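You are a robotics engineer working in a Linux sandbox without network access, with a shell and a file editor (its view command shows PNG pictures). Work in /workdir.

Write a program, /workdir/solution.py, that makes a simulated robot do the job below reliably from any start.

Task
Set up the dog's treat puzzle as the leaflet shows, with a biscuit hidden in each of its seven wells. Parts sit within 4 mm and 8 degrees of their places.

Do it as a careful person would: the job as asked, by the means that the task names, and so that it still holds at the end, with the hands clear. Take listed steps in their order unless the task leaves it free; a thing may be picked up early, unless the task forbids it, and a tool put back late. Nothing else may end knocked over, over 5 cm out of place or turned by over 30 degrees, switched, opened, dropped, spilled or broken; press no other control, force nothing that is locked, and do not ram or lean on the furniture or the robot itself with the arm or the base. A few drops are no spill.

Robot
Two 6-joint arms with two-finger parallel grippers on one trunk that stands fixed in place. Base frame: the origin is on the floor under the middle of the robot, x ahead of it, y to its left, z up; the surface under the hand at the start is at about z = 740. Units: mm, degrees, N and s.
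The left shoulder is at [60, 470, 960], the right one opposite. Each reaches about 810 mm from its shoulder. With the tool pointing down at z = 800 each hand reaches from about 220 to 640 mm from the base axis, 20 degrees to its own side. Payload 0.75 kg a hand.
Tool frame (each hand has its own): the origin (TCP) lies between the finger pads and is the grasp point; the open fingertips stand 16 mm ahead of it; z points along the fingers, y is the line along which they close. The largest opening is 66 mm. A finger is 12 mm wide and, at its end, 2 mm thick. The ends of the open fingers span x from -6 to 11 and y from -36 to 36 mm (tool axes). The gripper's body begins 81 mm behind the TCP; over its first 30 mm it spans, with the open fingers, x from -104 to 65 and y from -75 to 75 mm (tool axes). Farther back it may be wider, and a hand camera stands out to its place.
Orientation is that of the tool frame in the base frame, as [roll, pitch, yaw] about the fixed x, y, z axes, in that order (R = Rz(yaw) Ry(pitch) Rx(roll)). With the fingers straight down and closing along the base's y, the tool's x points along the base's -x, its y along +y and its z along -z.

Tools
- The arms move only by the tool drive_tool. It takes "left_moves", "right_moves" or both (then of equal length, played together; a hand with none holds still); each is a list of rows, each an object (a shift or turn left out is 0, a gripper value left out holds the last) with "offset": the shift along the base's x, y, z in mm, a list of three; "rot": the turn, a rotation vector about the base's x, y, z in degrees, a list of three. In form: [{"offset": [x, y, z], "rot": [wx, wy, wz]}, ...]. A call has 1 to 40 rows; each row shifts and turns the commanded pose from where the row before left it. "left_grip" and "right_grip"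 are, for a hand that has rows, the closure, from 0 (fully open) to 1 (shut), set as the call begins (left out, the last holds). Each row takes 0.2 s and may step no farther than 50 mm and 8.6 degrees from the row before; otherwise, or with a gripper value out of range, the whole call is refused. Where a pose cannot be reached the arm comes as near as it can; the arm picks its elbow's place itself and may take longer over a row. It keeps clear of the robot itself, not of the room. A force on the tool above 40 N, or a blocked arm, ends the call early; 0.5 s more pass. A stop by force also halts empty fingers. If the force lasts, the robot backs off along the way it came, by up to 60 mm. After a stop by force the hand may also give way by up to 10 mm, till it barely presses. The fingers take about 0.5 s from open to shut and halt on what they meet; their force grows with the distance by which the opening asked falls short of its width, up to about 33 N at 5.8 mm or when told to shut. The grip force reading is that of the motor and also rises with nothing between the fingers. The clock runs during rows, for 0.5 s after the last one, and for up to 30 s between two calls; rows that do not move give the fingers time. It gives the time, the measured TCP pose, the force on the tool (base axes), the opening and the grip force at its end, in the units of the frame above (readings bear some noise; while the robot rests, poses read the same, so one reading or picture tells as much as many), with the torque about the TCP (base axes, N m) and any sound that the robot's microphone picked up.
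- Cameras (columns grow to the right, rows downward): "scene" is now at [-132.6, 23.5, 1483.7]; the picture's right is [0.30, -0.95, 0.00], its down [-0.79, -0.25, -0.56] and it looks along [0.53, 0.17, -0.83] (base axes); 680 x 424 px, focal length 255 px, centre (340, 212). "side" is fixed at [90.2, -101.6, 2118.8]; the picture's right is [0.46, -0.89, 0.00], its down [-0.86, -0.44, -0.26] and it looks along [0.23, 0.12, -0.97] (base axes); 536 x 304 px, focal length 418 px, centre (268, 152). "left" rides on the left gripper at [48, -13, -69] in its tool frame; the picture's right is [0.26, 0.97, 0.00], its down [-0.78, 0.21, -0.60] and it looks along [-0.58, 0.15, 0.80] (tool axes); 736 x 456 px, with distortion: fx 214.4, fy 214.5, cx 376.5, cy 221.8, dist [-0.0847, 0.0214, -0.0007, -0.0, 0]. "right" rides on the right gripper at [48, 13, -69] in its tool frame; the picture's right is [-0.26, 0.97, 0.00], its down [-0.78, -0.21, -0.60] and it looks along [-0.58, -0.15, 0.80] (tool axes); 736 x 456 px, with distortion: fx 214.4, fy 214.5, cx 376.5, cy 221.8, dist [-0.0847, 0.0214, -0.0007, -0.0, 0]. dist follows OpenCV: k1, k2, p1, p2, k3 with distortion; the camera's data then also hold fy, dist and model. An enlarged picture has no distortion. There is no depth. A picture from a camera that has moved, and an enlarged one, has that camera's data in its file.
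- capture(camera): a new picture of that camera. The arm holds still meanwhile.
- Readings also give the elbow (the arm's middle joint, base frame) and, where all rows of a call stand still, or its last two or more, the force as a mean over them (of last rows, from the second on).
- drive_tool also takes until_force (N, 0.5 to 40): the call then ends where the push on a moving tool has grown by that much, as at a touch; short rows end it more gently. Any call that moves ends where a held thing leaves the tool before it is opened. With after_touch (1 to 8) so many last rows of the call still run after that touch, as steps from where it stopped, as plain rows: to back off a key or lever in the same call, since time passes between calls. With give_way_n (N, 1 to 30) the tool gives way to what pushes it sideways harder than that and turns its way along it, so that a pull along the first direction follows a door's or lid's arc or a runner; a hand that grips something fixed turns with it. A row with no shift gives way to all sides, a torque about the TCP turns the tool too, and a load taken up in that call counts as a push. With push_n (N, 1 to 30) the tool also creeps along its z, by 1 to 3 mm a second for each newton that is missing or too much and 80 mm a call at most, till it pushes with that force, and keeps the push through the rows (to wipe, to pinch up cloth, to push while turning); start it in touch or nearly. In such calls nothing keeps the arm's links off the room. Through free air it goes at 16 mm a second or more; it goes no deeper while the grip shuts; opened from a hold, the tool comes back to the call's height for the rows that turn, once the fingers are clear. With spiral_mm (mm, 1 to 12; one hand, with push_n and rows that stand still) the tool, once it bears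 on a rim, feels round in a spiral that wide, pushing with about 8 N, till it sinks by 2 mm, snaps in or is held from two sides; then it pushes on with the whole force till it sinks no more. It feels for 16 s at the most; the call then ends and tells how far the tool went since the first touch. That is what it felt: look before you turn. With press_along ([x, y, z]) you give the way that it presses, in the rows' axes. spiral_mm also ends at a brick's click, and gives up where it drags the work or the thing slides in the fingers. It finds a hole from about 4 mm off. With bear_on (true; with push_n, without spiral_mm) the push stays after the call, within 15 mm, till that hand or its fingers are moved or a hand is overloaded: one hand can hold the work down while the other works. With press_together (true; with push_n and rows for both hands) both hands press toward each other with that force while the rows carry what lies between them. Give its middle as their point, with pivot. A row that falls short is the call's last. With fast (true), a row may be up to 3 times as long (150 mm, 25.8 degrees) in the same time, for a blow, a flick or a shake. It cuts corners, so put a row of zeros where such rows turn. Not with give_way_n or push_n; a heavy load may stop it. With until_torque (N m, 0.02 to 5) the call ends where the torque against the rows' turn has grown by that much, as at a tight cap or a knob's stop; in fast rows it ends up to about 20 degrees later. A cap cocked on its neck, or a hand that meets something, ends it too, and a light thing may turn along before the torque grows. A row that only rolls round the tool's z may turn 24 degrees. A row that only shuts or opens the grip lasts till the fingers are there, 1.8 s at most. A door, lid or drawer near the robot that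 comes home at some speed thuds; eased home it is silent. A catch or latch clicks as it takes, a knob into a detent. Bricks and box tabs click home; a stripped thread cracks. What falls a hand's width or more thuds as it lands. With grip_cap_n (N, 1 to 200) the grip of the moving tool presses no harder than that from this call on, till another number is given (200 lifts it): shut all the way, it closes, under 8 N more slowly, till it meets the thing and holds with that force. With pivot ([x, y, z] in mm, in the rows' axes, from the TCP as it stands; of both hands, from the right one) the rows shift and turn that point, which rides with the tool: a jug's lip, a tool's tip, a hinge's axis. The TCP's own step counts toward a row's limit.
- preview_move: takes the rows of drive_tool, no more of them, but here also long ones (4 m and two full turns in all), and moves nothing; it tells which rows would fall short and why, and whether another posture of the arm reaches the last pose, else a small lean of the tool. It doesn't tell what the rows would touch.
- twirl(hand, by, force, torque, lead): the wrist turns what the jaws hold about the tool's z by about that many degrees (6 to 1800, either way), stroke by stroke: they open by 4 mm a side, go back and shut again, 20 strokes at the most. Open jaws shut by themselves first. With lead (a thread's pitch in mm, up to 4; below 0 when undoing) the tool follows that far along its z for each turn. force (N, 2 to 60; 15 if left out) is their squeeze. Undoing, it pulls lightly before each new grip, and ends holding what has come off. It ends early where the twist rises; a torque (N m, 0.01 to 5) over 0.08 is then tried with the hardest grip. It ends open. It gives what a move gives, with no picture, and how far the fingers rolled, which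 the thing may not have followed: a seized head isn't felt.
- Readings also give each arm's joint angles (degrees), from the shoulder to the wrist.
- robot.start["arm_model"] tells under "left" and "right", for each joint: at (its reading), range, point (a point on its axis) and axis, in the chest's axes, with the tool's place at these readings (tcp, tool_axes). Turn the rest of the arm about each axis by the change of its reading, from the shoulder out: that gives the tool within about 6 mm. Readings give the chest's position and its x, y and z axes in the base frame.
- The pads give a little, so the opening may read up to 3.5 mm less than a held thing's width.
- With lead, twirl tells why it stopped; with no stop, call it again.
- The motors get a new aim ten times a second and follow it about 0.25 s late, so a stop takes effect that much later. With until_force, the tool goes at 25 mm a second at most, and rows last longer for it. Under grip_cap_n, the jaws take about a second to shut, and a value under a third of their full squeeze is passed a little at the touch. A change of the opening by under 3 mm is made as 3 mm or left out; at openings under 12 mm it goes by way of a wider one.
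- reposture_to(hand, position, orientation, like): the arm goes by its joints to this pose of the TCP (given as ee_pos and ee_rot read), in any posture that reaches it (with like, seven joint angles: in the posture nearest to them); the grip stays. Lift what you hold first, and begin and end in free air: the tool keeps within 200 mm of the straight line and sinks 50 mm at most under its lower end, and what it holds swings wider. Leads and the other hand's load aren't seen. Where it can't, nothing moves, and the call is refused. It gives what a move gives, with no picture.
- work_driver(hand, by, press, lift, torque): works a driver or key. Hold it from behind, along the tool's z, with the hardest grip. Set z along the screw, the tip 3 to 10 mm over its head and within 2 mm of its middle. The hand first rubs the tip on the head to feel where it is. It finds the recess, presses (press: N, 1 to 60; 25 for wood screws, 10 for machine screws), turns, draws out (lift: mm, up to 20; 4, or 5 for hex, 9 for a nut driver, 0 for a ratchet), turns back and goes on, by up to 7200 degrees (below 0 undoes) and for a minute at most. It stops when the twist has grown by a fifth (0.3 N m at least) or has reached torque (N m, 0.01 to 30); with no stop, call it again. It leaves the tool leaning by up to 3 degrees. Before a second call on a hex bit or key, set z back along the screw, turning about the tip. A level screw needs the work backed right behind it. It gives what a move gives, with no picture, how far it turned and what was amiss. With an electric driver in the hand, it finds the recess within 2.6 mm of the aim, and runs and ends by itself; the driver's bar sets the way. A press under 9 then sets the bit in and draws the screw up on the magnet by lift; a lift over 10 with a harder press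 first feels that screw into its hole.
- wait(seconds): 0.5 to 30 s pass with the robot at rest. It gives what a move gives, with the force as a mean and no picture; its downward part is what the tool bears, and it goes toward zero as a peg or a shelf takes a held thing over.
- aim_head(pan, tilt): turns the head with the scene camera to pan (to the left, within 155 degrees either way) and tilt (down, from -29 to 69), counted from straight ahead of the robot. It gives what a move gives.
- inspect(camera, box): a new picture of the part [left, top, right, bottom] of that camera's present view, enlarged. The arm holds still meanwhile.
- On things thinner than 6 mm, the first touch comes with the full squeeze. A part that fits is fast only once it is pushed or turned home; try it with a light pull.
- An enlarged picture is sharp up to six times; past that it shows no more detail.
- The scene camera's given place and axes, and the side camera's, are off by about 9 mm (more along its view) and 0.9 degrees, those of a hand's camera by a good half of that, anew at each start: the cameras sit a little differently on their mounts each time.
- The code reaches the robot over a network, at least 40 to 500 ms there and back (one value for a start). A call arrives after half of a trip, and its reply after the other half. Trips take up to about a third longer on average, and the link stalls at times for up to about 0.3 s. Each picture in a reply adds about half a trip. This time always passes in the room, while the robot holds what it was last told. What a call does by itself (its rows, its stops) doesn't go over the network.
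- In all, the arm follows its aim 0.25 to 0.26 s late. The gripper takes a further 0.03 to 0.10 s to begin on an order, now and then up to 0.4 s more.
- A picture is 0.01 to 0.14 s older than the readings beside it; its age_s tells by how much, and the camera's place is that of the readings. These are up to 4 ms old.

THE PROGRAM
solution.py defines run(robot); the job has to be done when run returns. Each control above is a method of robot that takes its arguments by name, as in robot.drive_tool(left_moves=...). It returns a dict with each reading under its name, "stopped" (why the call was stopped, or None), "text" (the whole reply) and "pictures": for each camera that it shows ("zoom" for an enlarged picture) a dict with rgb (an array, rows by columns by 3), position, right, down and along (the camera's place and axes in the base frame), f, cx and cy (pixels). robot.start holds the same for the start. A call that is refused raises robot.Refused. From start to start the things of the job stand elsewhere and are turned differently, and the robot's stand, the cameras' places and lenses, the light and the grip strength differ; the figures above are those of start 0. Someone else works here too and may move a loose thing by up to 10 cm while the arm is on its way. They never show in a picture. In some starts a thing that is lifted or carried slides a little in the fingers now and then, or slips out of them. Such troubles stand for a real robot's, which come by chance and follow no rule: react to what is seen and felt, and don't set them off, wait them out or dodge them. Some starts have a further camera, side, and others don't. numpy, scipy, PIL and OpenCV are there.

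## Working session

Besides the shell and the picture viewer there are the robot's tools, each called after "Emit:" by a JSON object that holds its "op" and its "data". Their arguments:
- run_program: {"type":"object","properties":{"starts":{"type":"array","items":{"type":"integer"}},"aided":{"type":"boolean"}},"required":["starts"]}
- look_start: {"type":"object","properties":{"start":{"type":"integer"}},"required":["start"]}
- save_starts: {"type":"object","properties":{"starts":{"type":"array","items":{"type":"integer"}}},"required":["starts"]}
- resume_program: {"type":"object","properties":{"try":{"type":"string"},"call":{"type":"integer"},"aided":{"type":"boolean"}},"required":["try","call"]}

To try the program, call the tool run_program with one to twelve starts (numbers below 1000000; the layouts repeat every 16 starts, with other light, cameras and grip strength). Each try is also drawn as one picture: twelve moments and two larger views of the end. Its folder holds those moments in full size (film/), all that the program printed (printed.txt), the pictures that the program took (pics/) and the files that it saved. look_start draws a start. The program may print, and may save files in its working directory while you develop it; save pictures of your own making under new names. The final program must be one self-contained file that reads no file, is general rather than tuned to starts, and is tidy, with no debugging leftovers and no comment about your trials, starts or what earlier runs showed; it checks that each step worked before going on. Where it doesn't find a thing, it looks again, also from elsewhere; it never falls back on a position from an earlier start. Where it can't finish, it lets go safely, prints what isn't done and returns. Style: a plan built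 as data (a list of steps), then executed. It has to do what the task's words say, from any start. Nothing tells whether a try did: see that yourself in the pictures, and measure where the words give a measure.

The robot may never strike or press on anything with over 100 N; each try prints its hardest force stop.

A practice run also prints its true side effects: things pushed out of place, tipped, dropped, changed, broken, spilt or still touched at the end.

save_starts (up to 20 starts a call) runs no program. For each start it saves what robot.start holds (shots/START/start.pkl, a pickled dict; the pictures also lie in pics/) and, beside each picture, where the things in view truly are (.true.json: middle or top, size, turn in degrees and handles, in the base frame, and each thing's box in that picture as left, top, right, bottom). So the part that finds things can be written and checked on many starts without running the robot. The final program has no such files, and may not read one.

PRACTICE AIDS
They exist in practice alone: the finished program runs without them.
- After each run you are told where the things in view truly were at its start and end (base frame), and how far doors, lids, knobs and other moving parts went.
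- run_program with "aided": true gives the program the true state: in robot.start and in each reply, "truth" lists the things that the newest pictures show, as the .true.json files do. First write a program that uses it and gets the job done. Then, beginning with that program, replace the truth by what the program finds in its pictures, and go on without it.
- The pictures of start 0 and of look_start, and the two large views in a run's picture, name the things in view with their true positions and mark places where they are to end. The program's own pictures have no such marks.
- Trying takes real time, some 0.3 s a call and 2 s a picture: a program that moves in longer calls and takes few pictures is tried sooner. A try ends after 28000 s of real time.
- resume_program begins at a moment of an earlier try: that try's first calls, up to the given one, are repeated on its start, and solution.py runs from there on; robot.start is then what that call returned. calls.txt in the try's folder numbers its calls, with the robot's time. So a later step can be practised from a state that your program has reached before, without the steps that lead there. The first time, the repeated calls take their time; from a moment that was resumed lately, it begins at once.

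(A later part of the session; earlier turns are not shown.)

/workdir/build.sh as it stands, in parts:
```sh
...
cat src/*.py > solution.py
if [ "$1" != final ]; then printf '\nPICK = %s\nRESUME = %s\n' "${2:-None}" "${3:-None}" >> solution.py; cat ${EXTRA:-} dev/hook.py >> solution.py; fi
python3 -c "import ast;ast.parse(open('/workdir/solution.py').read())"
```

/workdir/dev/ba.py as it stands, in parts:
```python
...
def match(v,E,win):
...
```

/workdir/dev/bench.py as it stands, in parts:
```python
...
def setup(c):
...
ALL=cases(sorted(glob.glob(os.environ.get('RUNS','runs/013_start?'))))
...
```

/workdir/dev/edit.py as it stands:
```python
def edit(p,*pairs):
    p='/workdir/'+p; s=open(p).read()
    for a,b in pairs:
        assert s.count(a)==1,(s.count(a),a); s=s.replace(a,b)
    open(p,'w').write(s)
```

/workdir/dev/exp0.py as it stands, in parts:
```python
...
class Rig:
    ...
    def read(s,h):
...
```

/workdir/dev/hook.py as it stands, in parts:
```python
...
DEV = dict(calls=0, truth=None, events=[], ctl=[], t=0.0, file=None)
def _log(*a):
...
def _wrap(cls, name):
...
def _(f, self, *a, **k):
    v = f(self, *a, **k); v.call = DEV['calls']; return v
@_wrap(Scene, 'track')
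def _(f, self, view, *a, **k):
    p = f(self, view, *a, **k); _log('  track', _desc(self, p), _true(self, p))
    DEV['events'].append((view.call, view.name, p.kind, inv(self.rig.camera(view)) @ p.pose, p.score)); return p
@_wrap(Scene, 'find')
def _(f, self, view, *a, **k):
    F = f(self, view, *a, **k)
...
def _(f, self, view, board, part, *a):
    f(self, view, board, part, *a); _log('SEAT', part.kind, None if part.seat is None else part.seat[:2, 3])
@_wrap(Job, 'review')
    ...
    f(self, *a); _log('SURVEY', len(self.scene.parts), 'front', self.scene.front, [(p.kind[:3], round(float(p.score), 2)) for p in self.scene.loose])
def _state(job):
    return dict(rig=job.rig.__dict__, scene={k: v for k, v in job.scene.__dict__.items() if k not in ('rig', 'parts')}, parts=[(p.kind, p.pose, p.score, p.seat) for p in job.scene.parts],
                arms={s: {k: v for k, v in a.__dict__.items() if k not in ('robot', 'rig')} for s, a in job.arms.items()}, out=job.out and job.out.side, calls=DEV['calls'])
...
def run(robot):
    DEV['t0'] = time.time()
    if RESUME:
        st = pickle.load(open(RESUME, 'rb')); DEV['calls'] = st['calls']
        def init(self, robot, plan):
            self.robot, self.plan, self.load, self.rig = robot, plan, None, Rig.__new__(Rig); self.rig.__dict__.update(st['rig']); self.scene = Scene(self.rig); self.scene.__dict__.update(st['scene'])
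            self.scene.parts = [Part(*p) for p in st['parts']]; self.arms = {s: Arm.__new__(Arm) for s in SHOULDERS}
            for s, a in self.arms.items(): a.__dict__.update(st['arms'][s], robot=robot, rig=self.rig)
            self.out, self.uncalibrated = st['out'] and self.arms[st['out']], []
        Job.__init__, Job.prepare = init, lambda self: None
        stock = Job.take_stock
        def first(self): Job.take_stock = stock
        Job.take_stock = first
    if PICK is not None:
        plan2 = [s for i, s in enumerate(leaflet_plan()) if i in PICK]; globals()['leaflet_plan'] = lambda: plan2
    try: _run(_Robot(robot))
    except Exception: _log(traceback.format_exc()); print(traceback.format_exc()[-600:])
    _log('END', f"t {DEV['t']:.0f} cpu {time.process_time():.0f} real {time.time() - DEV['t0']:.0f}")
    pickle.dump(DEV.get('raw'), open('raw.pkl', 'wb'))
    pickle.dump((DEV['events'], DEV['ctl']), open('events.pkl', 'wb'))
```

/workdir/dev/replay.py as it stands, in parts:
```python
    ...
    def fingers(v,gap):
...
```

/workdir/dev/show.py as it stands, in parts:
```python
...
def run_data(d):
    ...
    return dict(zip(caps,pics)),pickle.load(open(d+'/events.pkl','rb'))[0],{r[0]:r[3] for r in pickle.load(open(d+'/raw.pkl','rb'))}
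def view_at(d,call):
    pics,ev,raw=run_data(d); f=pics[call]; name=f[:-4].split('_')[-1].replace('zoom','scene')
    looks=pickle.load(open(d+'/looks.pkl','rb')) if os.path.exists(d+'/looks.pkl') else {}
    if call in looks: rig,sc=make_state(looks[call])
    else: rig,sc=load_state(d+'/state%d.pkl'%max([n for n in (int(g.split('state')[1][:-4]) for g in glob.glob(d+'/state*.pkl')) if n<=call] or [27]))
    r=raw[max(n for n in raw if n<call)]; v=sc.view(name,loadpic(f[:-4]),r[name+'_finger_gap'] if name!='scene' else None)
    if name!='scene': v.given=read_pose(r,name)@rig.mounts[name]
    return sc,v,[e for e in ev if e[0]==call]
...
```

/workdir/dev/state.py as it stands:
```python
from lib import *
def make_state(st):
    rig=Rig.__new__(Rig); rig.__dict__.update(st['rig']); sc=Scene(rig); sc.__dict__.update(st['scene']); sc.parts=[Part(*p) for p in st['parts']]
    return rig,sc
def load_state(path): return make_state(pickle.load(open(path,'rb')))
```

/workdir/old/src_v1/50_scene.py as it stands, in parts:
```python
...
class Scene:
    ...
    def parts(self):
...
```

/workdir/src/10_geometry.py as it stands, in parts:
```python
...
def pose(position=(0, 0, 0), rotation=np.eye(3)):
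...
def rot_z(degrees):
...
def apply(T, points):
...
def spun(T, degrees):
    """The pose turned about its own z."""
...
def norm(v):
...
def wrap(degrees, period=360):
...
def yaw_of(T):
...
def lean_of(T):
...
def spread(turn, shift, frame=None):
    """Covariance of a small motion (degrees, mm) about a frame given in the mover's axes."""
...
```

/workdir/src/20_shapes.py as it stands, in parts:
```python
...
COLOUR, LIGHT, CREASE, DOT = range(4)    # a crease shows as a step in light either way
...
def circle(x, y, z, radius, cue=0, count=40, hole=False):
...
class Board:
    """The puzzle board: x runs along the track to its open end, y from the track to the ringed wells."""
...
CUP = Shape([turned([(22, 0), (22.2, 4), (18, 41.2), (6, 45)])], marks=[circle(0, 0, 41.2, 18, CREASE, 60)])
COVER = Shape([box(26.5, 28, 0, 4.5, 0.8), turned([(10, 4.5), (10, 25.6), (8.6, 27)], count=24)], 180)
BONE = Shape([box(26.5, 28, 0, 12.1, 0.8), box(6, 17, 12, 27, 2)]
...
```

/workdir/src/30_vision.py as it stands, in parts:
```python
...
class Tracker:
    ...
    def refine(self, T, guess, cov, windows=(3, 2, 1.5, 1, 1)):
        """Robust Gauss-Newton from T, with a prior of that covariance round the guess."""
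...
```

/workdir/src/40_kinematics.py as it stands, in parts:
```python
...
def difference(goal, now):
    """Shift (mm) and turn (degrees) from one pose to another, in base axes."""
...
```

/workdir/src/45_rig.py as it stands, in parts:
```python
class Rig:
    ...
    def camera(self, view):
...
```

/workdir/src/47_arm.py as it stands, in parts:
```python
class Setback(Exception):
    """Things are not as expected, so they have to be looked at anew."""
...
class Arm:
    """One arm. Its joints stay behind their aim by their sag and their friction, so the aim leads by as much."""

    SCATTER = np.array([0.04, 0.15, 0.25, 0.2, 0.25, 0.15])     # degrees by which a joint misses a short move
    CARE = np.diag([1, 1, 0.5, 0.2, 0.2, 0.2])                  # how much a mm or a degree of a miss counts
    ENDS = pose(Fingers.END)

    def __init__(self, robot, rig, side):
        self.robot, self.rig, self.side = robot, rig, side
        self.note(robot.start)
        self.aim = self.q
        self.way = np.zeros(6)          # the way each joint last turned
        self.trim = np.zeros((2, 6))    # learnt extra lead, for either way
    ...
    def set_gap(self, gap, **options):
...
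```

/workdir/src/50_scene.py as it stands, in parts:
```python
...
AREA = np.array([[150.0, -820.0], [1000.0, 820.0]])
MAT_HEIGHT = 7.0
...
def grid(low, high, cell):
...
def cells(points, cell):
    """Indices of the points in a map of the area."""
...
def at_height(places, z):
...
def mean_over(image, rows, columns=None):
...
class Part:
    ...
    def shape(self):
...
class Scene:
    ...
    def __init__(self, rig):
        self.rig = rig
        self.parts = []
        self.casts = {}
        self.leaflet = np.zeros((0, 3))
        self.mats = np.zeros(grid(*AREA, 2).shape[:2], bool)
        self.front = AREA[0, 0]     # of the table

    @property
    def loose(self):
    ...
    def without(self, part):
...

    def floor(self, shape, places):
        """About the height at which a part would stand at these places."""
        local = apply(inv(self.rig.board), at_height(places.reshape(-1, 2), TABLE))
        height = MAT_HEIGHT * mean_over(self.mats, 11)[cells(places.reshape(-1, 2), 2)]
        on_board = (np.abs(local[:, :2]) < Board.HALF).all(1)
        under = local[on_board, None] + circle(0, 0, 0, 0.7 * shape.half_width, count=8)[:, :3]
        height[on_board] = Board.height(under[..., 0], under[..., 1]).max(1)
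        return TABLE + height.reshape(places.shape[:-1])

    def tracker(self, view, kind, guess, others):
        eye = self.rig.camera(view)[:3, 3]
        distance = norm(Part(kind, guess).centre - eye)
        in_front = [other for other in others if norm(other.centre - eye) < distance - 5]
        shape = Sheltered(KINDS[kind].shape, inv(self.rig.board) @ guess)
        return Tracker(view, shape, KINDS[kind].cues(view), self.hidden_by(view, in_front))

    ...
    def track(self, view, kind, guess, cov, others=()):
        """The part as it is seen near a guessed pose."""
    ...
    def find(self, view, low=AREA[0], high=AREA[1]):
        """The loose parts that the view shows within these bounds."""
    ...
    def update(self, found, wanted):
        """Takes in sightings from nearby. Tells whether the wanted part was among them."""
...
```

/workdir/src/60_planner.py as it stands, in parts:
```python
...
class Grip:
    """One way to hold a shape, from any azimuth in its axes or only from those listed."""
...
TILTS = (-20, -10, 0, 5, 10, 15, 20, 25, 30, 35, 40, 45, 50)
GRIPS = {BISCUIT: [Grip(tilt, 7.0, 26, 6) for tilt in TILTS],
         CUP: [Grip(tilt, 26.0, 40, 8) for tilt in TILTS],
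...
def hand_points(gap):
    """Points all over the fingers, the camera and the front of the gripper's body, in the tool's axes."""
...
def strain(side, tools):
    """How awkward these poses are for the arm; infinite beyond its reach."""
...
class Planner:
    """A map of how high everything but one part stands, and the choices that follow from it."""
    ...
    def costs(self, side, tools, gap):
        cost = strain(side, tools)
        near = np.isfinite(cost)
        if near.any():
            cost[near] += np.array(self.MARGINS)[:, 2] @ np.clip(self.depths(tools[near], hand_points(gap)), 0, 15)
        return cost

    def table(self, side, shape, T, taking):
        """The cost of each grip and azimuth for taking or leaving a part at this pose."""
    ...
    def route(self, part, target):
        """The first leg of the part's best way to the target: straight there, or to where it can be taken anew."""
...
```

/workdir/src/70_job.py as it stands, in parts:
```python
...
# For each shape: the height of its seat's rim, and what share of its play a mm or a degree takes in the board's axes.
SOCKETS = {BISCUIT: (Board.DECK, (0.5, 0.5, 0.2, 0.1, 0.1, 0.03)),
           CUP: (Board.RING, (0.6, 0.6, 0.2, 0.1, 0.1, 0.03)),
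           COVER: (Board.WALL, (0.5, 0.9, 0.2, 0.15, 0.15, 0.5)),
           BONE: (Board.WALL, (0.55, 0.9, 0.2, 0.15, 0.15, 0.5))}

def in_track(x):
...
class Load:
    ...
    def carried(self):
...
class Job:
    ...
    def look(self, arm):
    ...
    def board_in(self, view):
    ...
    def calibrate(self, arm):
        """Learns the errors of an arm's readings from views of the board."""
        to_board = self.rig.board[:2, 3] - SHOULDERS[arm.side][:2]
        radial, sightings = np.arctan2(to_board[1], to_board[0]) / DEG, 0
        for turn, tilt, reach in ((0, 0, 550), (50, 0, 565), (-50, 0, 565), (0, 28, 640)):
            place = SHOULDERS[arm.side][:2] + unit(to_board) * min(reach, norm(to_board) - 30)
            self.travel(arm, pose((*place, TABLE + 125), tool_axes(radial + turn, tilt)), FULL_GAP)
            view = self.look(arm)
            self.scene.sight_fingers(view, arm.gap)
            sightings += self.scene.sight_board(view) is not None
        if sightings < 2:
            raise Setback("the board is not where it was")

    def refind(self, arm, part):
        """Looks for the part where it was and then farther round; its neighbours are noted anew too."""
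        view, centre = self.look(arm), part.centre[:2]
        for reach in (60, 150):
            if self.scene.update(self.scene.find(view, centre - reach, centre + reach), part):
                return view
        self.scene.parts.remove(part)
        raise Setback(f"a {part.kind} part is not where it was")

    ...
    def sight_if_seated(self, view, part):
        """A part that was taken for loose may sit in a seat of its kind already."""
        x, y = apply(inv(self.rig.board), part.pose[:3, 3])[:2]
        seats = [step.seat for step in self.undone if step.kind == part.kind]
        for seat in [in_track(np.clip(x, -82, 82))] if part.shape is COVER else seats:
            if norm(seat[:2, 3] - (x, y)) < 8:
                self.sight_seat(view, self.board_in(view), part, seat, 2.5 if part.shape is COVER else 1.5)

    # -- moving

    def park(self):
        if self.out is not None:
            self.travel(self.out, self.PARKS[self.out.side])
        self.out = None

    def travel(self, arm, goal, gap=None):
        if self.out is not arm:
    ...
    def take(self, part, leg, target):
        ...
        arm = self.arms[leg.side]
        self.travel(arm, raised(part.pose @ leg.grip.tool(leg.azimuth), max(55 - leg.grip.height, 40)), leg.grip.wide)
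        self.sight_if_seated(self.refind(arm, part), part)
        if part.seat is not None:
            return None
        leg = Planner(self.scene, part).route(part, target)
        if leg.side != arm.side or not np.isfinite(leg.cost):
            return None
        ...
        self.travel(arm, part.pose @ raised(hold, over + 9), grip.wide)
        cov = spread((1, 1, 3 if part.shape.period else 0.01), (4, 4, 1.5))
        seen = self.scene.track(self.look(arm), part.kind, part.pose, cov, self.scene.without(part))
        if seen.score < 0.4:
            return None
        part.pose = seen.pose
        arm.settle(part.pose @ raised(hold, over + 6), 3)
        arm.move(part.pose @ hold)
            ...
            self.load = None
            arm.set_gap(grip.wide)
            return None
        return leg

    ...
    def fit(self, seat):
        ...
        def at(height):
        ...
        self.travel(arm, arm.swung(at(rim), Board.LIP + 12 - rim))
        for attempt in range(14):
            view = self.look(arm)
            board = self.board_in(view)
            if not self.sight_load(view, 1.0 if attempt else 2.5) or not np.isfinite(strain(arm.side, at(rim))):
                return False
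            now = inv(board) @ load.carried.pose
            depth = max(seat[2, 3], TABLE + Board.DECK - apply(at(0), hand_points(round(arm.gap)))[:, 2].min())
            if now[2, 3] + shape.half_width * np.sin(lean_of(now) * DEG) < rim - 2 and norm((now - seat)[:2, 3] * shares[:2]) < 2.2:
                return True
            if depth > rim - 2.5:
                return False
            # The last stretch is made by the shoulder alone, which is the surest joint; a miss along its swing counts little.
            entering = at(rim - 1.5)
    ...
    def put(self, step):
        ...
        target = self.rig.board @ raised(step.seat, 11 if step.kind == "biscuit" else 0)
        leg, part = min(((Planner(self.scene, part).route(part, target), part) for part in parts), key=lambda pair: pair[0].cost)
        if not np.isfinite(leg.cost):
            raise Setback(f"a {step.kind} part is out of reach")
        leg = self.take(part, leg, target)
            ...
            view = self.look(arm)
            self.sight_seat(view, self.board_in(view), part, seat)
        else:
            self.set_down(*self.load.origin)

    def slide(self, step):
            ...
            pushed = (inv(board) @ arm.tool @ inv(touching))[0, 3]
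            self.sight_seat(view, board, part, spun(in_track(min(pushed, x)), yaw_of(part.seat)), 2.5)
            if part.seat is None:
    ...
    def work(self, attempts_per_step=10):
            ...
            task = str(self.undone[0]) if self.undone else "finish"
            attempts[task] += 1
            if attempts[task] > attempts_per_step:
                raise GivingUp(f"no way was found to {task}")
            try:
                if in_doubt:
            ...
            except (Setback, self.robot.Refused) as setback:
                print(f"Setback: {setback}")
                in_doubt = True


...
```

View /workdir/pics/m1.png

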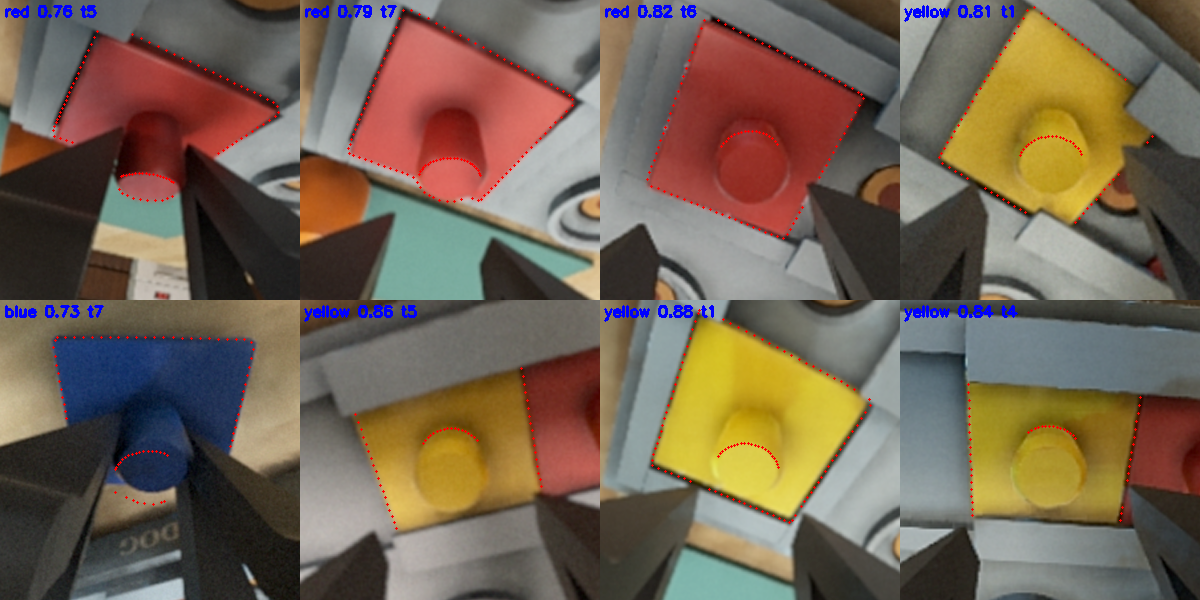

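```bash
cd /workdir && sed -e 's/^R={}/R={}; r=float(os.environ["R"]); COVER.marks=np.vstack([circle(0,0,26.5,r,CREASE,50),circle(0,0,26.5,r,CREASE,50,True)])/' dev/t7.py > dev/t9.py && (R=9.4 python3 dev/t9.py blue red yellow > /tmp/b1.txt & R=9.9 python3 dev/t9.py blue red yellow > /tmp/b2.txt; wait); cat /tmp/b1.txt /tmp/b2.txt
```

```text
NOT 1 322 red [ 82.3 -42.4  31. ] 8 [0.59 0.19 4.01 4.05 6.72 2.13]
NOT 1 326 red [ 82.3 -42.4  31. ] 8 [0.64 0.16 2.73 4.12 6.34 3.65]
NOT 1 328 red [ 82.3 -42.4  31. ] 8 [0.62 0.18 1.87 4.05 6.6  3.54]
blue 60 flat gain zflat zfree lean off
 [[ 0.59  0.01 -1.45 -1.71  0.47  0.15]
 [ 0.62  0.02  1.04  0.71  1.25  0.44]
 [ 0.7   0.05  2.36  2.08  1.7   1.12]
 [ 0.76  0.09  3.16  3.25  3.02  1.98]
 [ 0.79  0.2   3.67  3.98  4.58  3.52]]
NOT 1 322 red [ 82.3 -42.4  31. ] 8 [0.56 0.19 3.7  4.35 6.08 2.3 ]
NOT 1 326 red [ 82.3 -42.4  31. ] 8 [0.64 0.15 2.59 3.46 5.77 3.65]
NOT 1 328 red [ 82.3 -42.4  31. ] 8 [0.62 0.16 2.27 4.03 4.89 3.47]
blue 60 flat gain zflat zfree lean off
 [[ 0.58  0.   -1.87 -0.84  0.23  0.12]
 [ 0.64  0.01  1.41  0.76  0.72  0.34]
 [ 0.69  0.04  2.6   2.31  1.63  1.11]
 [ 0.76  0.12  3.22  3.74  4.24  1.99]
 [ 0.8   0.19  3.96  4.3   5.41  3.55]]
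```

```bash
cd /workdir && python3 - <<'EOF'
import sys; sys.path.insert(0,'dev')
from edit import edit
edit('src/20_shapes.py',
('''(8.6, 27)], count=24)], 180)''','''(8.6, 27)], count=24)], 180,
              [circle(0, 0, 26.5, 9.4, CREASE, 40, far_half) for far_half in (False, True)])'''))
EOF
cat > dev/t10.py <<'EOF'
from bench import *
for d in sorted(glob.glob('runs/013_start?')):
    pics,ev,raw=run_data(d); out=[]
    L=open(d+'/dev.txt').read().split('\n')
    for l in L:
        m=re.match(r'\[(\d+)\]\s+found (blue|red|yellow|bone) ([\d.]+) at '+num+r' lean ([\d.]+) yaw (-?[\d.]+) true '+num+r' tilt (\d+) yaw (-?\d+)',l)
        if not m or (abs(float(m[4]))<130 and abs(float(m[5]))<88) or float(m[3])<.6: continue
        sc,v,e=view_at(d,int(m[1])); e=max([x for x in e if x[2]==m[2]],key=lambda x:x[4]); P=sc.rig.camera(v)@e[3]
        if norm(P[:3,3]-sc.rig.camera(v)[:3,3])>190: continue
        P=pose(P[:3,3],rot_z(yaw_of(sc.rig.board)+float(m[13]))); tr=sc.tracker(v,m[2],P,[]); to=inv(sc.rig.camera(v)); s=[]
        for q in (0,90):
            T=to@spun(P,q); s.append(max(tr.refine(T,T,spread((l_,l_,12),(8,8,r_)),(3,2,1.5,1,.8,.8)).match+b for l_,r_,b in ((5,3,0),(.3,2.5,.04))))
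        out.append(f"{m[2][:2]}{'!' if abs(wrap(float(m[8])-float(m[13]),180))>20 else ''} {s[0]-s[1]:.2f}")
    print(d[-1],*out)
EOF
python3 dev/t10.py
```

```text
0 bl 0.49 re 0.39 ye 0.14 bo 0.31 bo 0.28
1 bl 0.28 bl 0.31 re 0.24 ye 0.28 bo 0.33 bo 0.32
2 bl 0.46 bl 0.17 re 0.28 ye 0.21
3 ye 0.17 ye! 0.09 bl 0.41 re 0.11 ye 0.24 bo 0.36 bo 0.12
4
5 ye 0.19 ye 0.17 ye 0.23 bl 0.22 re 0.23 ye 0.21 bo 0.32 bo 0.28
6 re 0.44 re 0.41 re 0.48 bl 0.36 bl 0.48 re 0.15 ye 0.38 bo 0.31 bo 0.22
7 bl 0.21 re 0.23 ye 0.12 bo 0.32 bo 0.19
```

```bash
cd /workdir && python3 - <<'EOF'
import sys,re; sys.path.insert(0,'dev')
from edit import edit
s=open('src/70_job.py').read()
a=s.index('    def refind(self, arm, part):'); b=s.index('    # -- moving')
s=s[:a]+'''    def refind(self, view, part):
        """Looks for the part where it was and then farther round; its neighbours are noted anew too."""
        centre = part.centre[:2]
        for reach in (60, 150):
            if self.scene.update(self.scene.find(view, centre - reach, centre + reach), part):
                return
        self.scene.parts.remove(part)
        raise Setback(f"a {part.kind} part is not where it was")

    def confirm(self, view, part):
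        """Takes a last look at a part between the open fingers. Tells whether it lies as it was thought to."""
        cov = spread((1, 1, 3 if part.shape.period else 0.01), (4, 4, 1.5))
        seen, *crosswise = (self.scene.track(view, part.kind, spun(part.pose, turn), cov, self.scene.without(part))
                            for turn in ((0, 90) if part.shape is COVER else (0,)))
        if seen.score < 0.45 or any(other.score > seen.score for other in crosswise):
            return False
        part.pose = self.scene.grounded(view, seen)
        return True

    def sight_load(self, view, doubt):
        """Notes how the part sits in the hand; it may have slid there."""
        load, seen = self.load, None
        if not load.gripped:
            raise Setback("the part has left the hand")
        for lean, shift, handicap in ((1.5, doubt, 0.0), (6, 3, 0.05), (14, 7, 0.08)):
            if seen is None or seen.score < 0.82:
                cov = spread((lean, lean, lean + doubt if load.part.shape.period else 0.01), shift, pose(inv(load.held)[:3, 3]))
                other = self.scene.track(view, load.part.kind, load.carried.pose, cov)
                seen = other if seen is None or other.score > seen.score + handicap else seen
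        if seen.score > 0.45:
            load.held = inv(load.arm.tool) @ seen.pose
        return seen.score > 0.45

    def sight_seat(self, view, board, part, seat):
        """Notes whether the part lies flat in this seat, and where it is seen if it does not."""
        others, turn, along = self.scene.without(part), 2 if part.shape.period else 0.01, 3 if part.shape is COVER else 1.5
        flat = self.scene.track(view, part.kind, board @ seat, spread((0.3, 0.3, turn), (along, 1, 2.5)), others)
        free = self.scene.track(view, part.kind, board @ seat, spread((6, 6, turn), (along + 2, 3, 3)), others)
        best = flat if flat.score > free.score - 0.12 else free
        lying, found = inv(board) @ flat.pose, inv(board) @ best.pose
        under_lips = part.shape is COVER and found[0, 3] < Board.LIP_END + 24
        seated = (best.score > (0.55 if part.shape is BISCUIT else 0.4)
                  and (np.abs(found - seat)[:3, 3] < (2.5 * along, 4, 4.8)).all()
                  and part.shape.half_width * np.sin(lean_of(found) * DEG) < (4.5 if under_lips else 2.3))
        part.seat = pose((*lying[:2, 3], seat[2, 3]), rot_z(yaw_of(lying))) if seated else None
        if seated or best.score > 0.4:
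            part.pose = board @ part.seat if seated else best.pose

    def sight_if_seated(self, view, part):
        """A part that was taken for loose may sit in a seat of its kind already."""
        x, y = apply(inv(self.rig.board), part.centre)[:2]
        seats = [step.seat for step in self.undone if step.kind == part.kind]
        for seat in [in_track(np.clip(x, -82, 82))] if part.shape is COVER else seats:
            if norm(seat[:2, 3] - (x, y)) < 9:
                self.sight_seat(view, self.board_in(view), part, seat)
        return part.seat is not None

'''+s[b:]
open('src/70_job.py','w').write(s)
edit('src/70_job.py',
('''        self.sight_if_seated(self.refind(arm, part), part)
        if part.seat is not None:
            return None
''','''        view = self.look(arm)
        if self.sight_if_seated(view, part):
            return None
        self.refind(view, part)
        if self.sight_if_seated(view, part):
            return None
'''),
('''        cov = spread((1, 1, 3 if part.shape.period else 0.01), (4, 4, 1.5))
        seen = self.scene.track(self.look(arm), part.kind, part.pose, cov, self.scene.without(part))
        if seen.score < 0.4:
            return None
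        part.pose = seen.pose
''','''        if not self.confirm(self.look(arm), part):
            return self.note_failure()
'''),
('''            arm.set_gap(grip.wide)
            return None
''','''            arm.set_gap(grip.wide)
            return self.note_failure()
'''),
('''    def park(self):
''','''    def note_failure(self):
        """The next attempt will shun the hand's present pose."""
        if self.out is not None:
            self.scene.failures.append(self.out.tool)

    def park(self):
'''),
('''            if not self.sight_load(view, 1.0 if attempt else 2.5) or not np.isfinite(strain(arm.side, at(rim))):
                return False
''','''            if not self.sight_load(view, 1.0 if attempt else 2.5):
                return False
'''),
('''            if now[2, 3] + shape.half_width * np.sin(lean_of(now) * DEG) < rim - 2 and norm((now - seat)[:2, 3] * shares[:2]) < 2.2:
                return True
            if depth > rim - 2.5:
                return False
''','''            highest_edge = now[2, 3] + shape.half_width * np.sin(lean_of(now) * DEG)
            if highest_edge < max(rim - 2, depth + 2.5) and norm((now - seat)[:2, 3] * shares[:2]) < 2.2:
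                return True
            if depth > rim + 1 or not np.isfinite(strain(arm.side, at(rim))):
                return False
'''),
('''        for attempt in range(14):''','''        for attempt in range(10):'''),
('''        leg, part = min(((Planner(self.scene, part).route(part, target), part) for part in parts), key=lambda pair: pair[0].cost)
''','''        leg, part = min(((Planner(self.scene, part).route(part, target), part) for part in parts),
                        key=lambda pair: pair[0].cost - 1000 * self.scene.on_board(pair[1].centre))
'''),
('''            self.sight_seat(view, self.board_in(view), part, seat)
        else:
            self.set_down''','''            self.sight_seat(view, self.board_in(view), part, seat)
        else:
            self.note_failure()
            self.set_down'''),
('''yaw_of(part.seat)), 2.5)''','''yaw_of(part.seat)))'''),
('''            attempts[task] += 1
''','''            attempts[task] += 1
            if attempts[task] == 1:
                self.scene.failures.clear()
'''),
('''                print(f"Setback: {setback}")
''','''                print(f"Setback: {setback}")
                self.note_failure()
'''),
('''{BISCUIT: (Board.DECK, (0.5, 0.5, 0.2, 0.1, 0.1, 0.03)),
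           CUP: (Board.RING, (0.6, 0.6, 0.2, 0.1, 0.1, 0.03)),
           COVER: (Board.WALL, (0.5, 0.9, 0.2, 0.15, 0.15, 0.5)),
           BONE: (Board.WALL, (0.55, 0.9, 0.2, 0.15, 0.15, 0.5))}''','''{BISCUIT: (Board.DECK, (0.5, 0.5, 0.2, 0.15, 0.15, 0.03)),
           CUP: (Board.RING, (0.6, 0.6, 0.2, 0.17, 0.17, 0.03)),
           COVER: (Board.WALL, (0.5, 0.9, 0.2, 0.25, 0.25, 0.5)),
           BONE: (Board.WALL, (0.55, 0.9, 0.2, 0.25, 0.25, 0.5))}'''),
)
edit('src/50_scene.py',
('''        self.front = AREA[0, 0]     # of the table
''','''        self.front = AREA[0, 0]     # of the table
        self.failures = []          # poses of a hand in which the present step went wrong
'''),
('''    def floor(self, shape, places):''','''    def on_board(self, points):
        return (np.abs(apply(inv(self.rig.board), points)[..., :2]) < Board.HALF).all(-1)

    def floor(self, shape, places):'''),
('''        local = apply(inv(self.rig.board), at_height(places.reshape(-1, 2), TABLE))
        height = MAT_HEIGHT * mean_over(self.mats, 11)[cells(places.reshape(-1, 2), 2)]
        on_board = (np.abs(local[:, :2]) < Board.HALF).all(1)
        under = local[on_board, None] + circle''','''        points = at_height(places.reshape(-1, 2), TABLE)
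        height, on_board = MAT_HEIGHT * mean_over(self.mats, 11)[cells(points, 2)], self.on_board(points)
        under = apply(inv(self.rig.board), points)[on_board, None] + circle'''),
('''    def tracker(self, view, kind, guess, others):''','''    def grounded(self, view, part):
        """A part's distance shows worst, so one that stands flat is moved along the line of sight, nearer to its floor."""
        off, ray = self.floor(part.shape, part.pose[:2, 3]) - part.pose[2, 3], part.centre - self.rig.camera(view)[:3, 3]
        return pose(0.6 * off * ray / ray[2]) @ part.pose if lean_of(part.pose) < 3 and abs(off) < 5 else part.pose

    def tracker(self, view, kind, guess, others):'''))
edit('src/60_planner.py',
('Grip(tilt, 7.0, 26, 6)','Grip(tilt, 7.5, 26, 6)'),
('''hand_points(gap)), 0, 15)
''','''hand_points(gap)), 0, 15)
        for failed in self.scene.failures:
            cost += 4 * np.exp(-np.square(difference(tools, failed) / (60, 60, 200, 35, 35, 35)).sum(1))
'''))
edit('src/47_arm.py',('np.diag([1, 1, 0.5, 0.2, 0.2, 0.2])                  #','np.diag([1, 1, 0.6, 0.3, 0.3, 0.2])                  #'))
edit('dev/hook.py',
('''    v = f(self, *a, **k); v.call = DEV['calls']; return v''','''    v = f(self, *a, **k); v.call = DEV['calls']
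    if 'job' in DEV: DEV.setdefault('looks', {})[v.call] = copy.deepcopy(_state(DEV['job'], False))
    return v
@_wrap(Job, 'work')
def _(f, self): DEV['job'] = self; return f(self)
@_wrap(Job, 'note_failure')
def _(f, self): _log('NOTE failure'); return f(self)'''),
('''def _state(job):
    return dict(rig=job.rig.__dict__, scene={k: v for k, v in job.scene.__dict__.items() if k not in ('rig', 'parts')},''','''def _state(job, mats=True):
    return dict(rig=job.rig.__dict__, scene={k: v if mats or k != 'mats' else np.packbits(v) for k, v in job.scene.__dict__.items() if k not in ('rig', 'parts')},'''),
('''    pickle.dump(DEV.get('raw'), open('raw.pkl', 'wb'))''','''    pickle.dump(DEV.get('raw'), open('raw.pkl', 'wb')); pickle.dump(DEV.get('looks', {}), open('looks.pkl', 'wb'))'''),
("    f(self, view, board, part, *a); _log('SEAT'","    f(self, view, board, part, *a); _log('SEAT'"))
edit('dev/state.py',("sc.parts=[Part(*p) for p in st['parts']]\n","sc.parts=[Part(*p) for p in st['parts']]\n    if sc.mats.ndim==1: sh=grid(*AREA,2).shape[:2]; sc.mats=np.unpackbits(sc.mats)[:sh[0]*sh[1]].reshape(sh)>0\n"))
edit('dev/show.py',("looks=pickle.load(open(d+'/looks.pkl','rb')) if os.path.exists(d+'/looks.pkl') else {}","looks=looks_of(d)"),("def view_at(","@lru_cache(2)\ndef looks_of(d): return pickle.load(open(d+'/looks.pkl','rb')) if os.path.exists(d+'/looks.pkl') else {}\ndef view_at("),
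("make_state(looks[call])","make_state(pickle.loads(pickle.dumps(looks[call])))"))
EOF
cat > dev/t11.py <<'EOF'
from bench import *
out=[]
for c in ALL:
    if c['phase']!='pick' or KINDS[c['kind']].shape is not COVER: continue
    sc,v,P=setup(c); cov=spread((1,1,3),(4,4,1.5))
    a,b=(sc.track(v,c['kind'],spun(P,t),cov) for t in (0,90)); out.append(f"{a.score:.2f}/{b.score:.2f}"); g=sc.grounded(v,a)
print(*out)
EOF
python3 dev/t11.py; ./build.sh dev
```

```text
0.52/0.64 0.90/0.54 0.83/0.50 0.84/0.55 0.81/0.53 0.85/0.51 0.85/0.49 0.84/0.73 0.90/0.50 0.89/0.51 0.91/0.60 0.88/0.77 0.76/0.69 0.88/0.56 0.81/0.50 0.79/0.46 0.82/0.44 0.91/0.53 0.90/0.54 0.93/0.63 0.72/0.57 0.86/0.55 0.88/0.61 0.88/0.48 0.80/0.49
```

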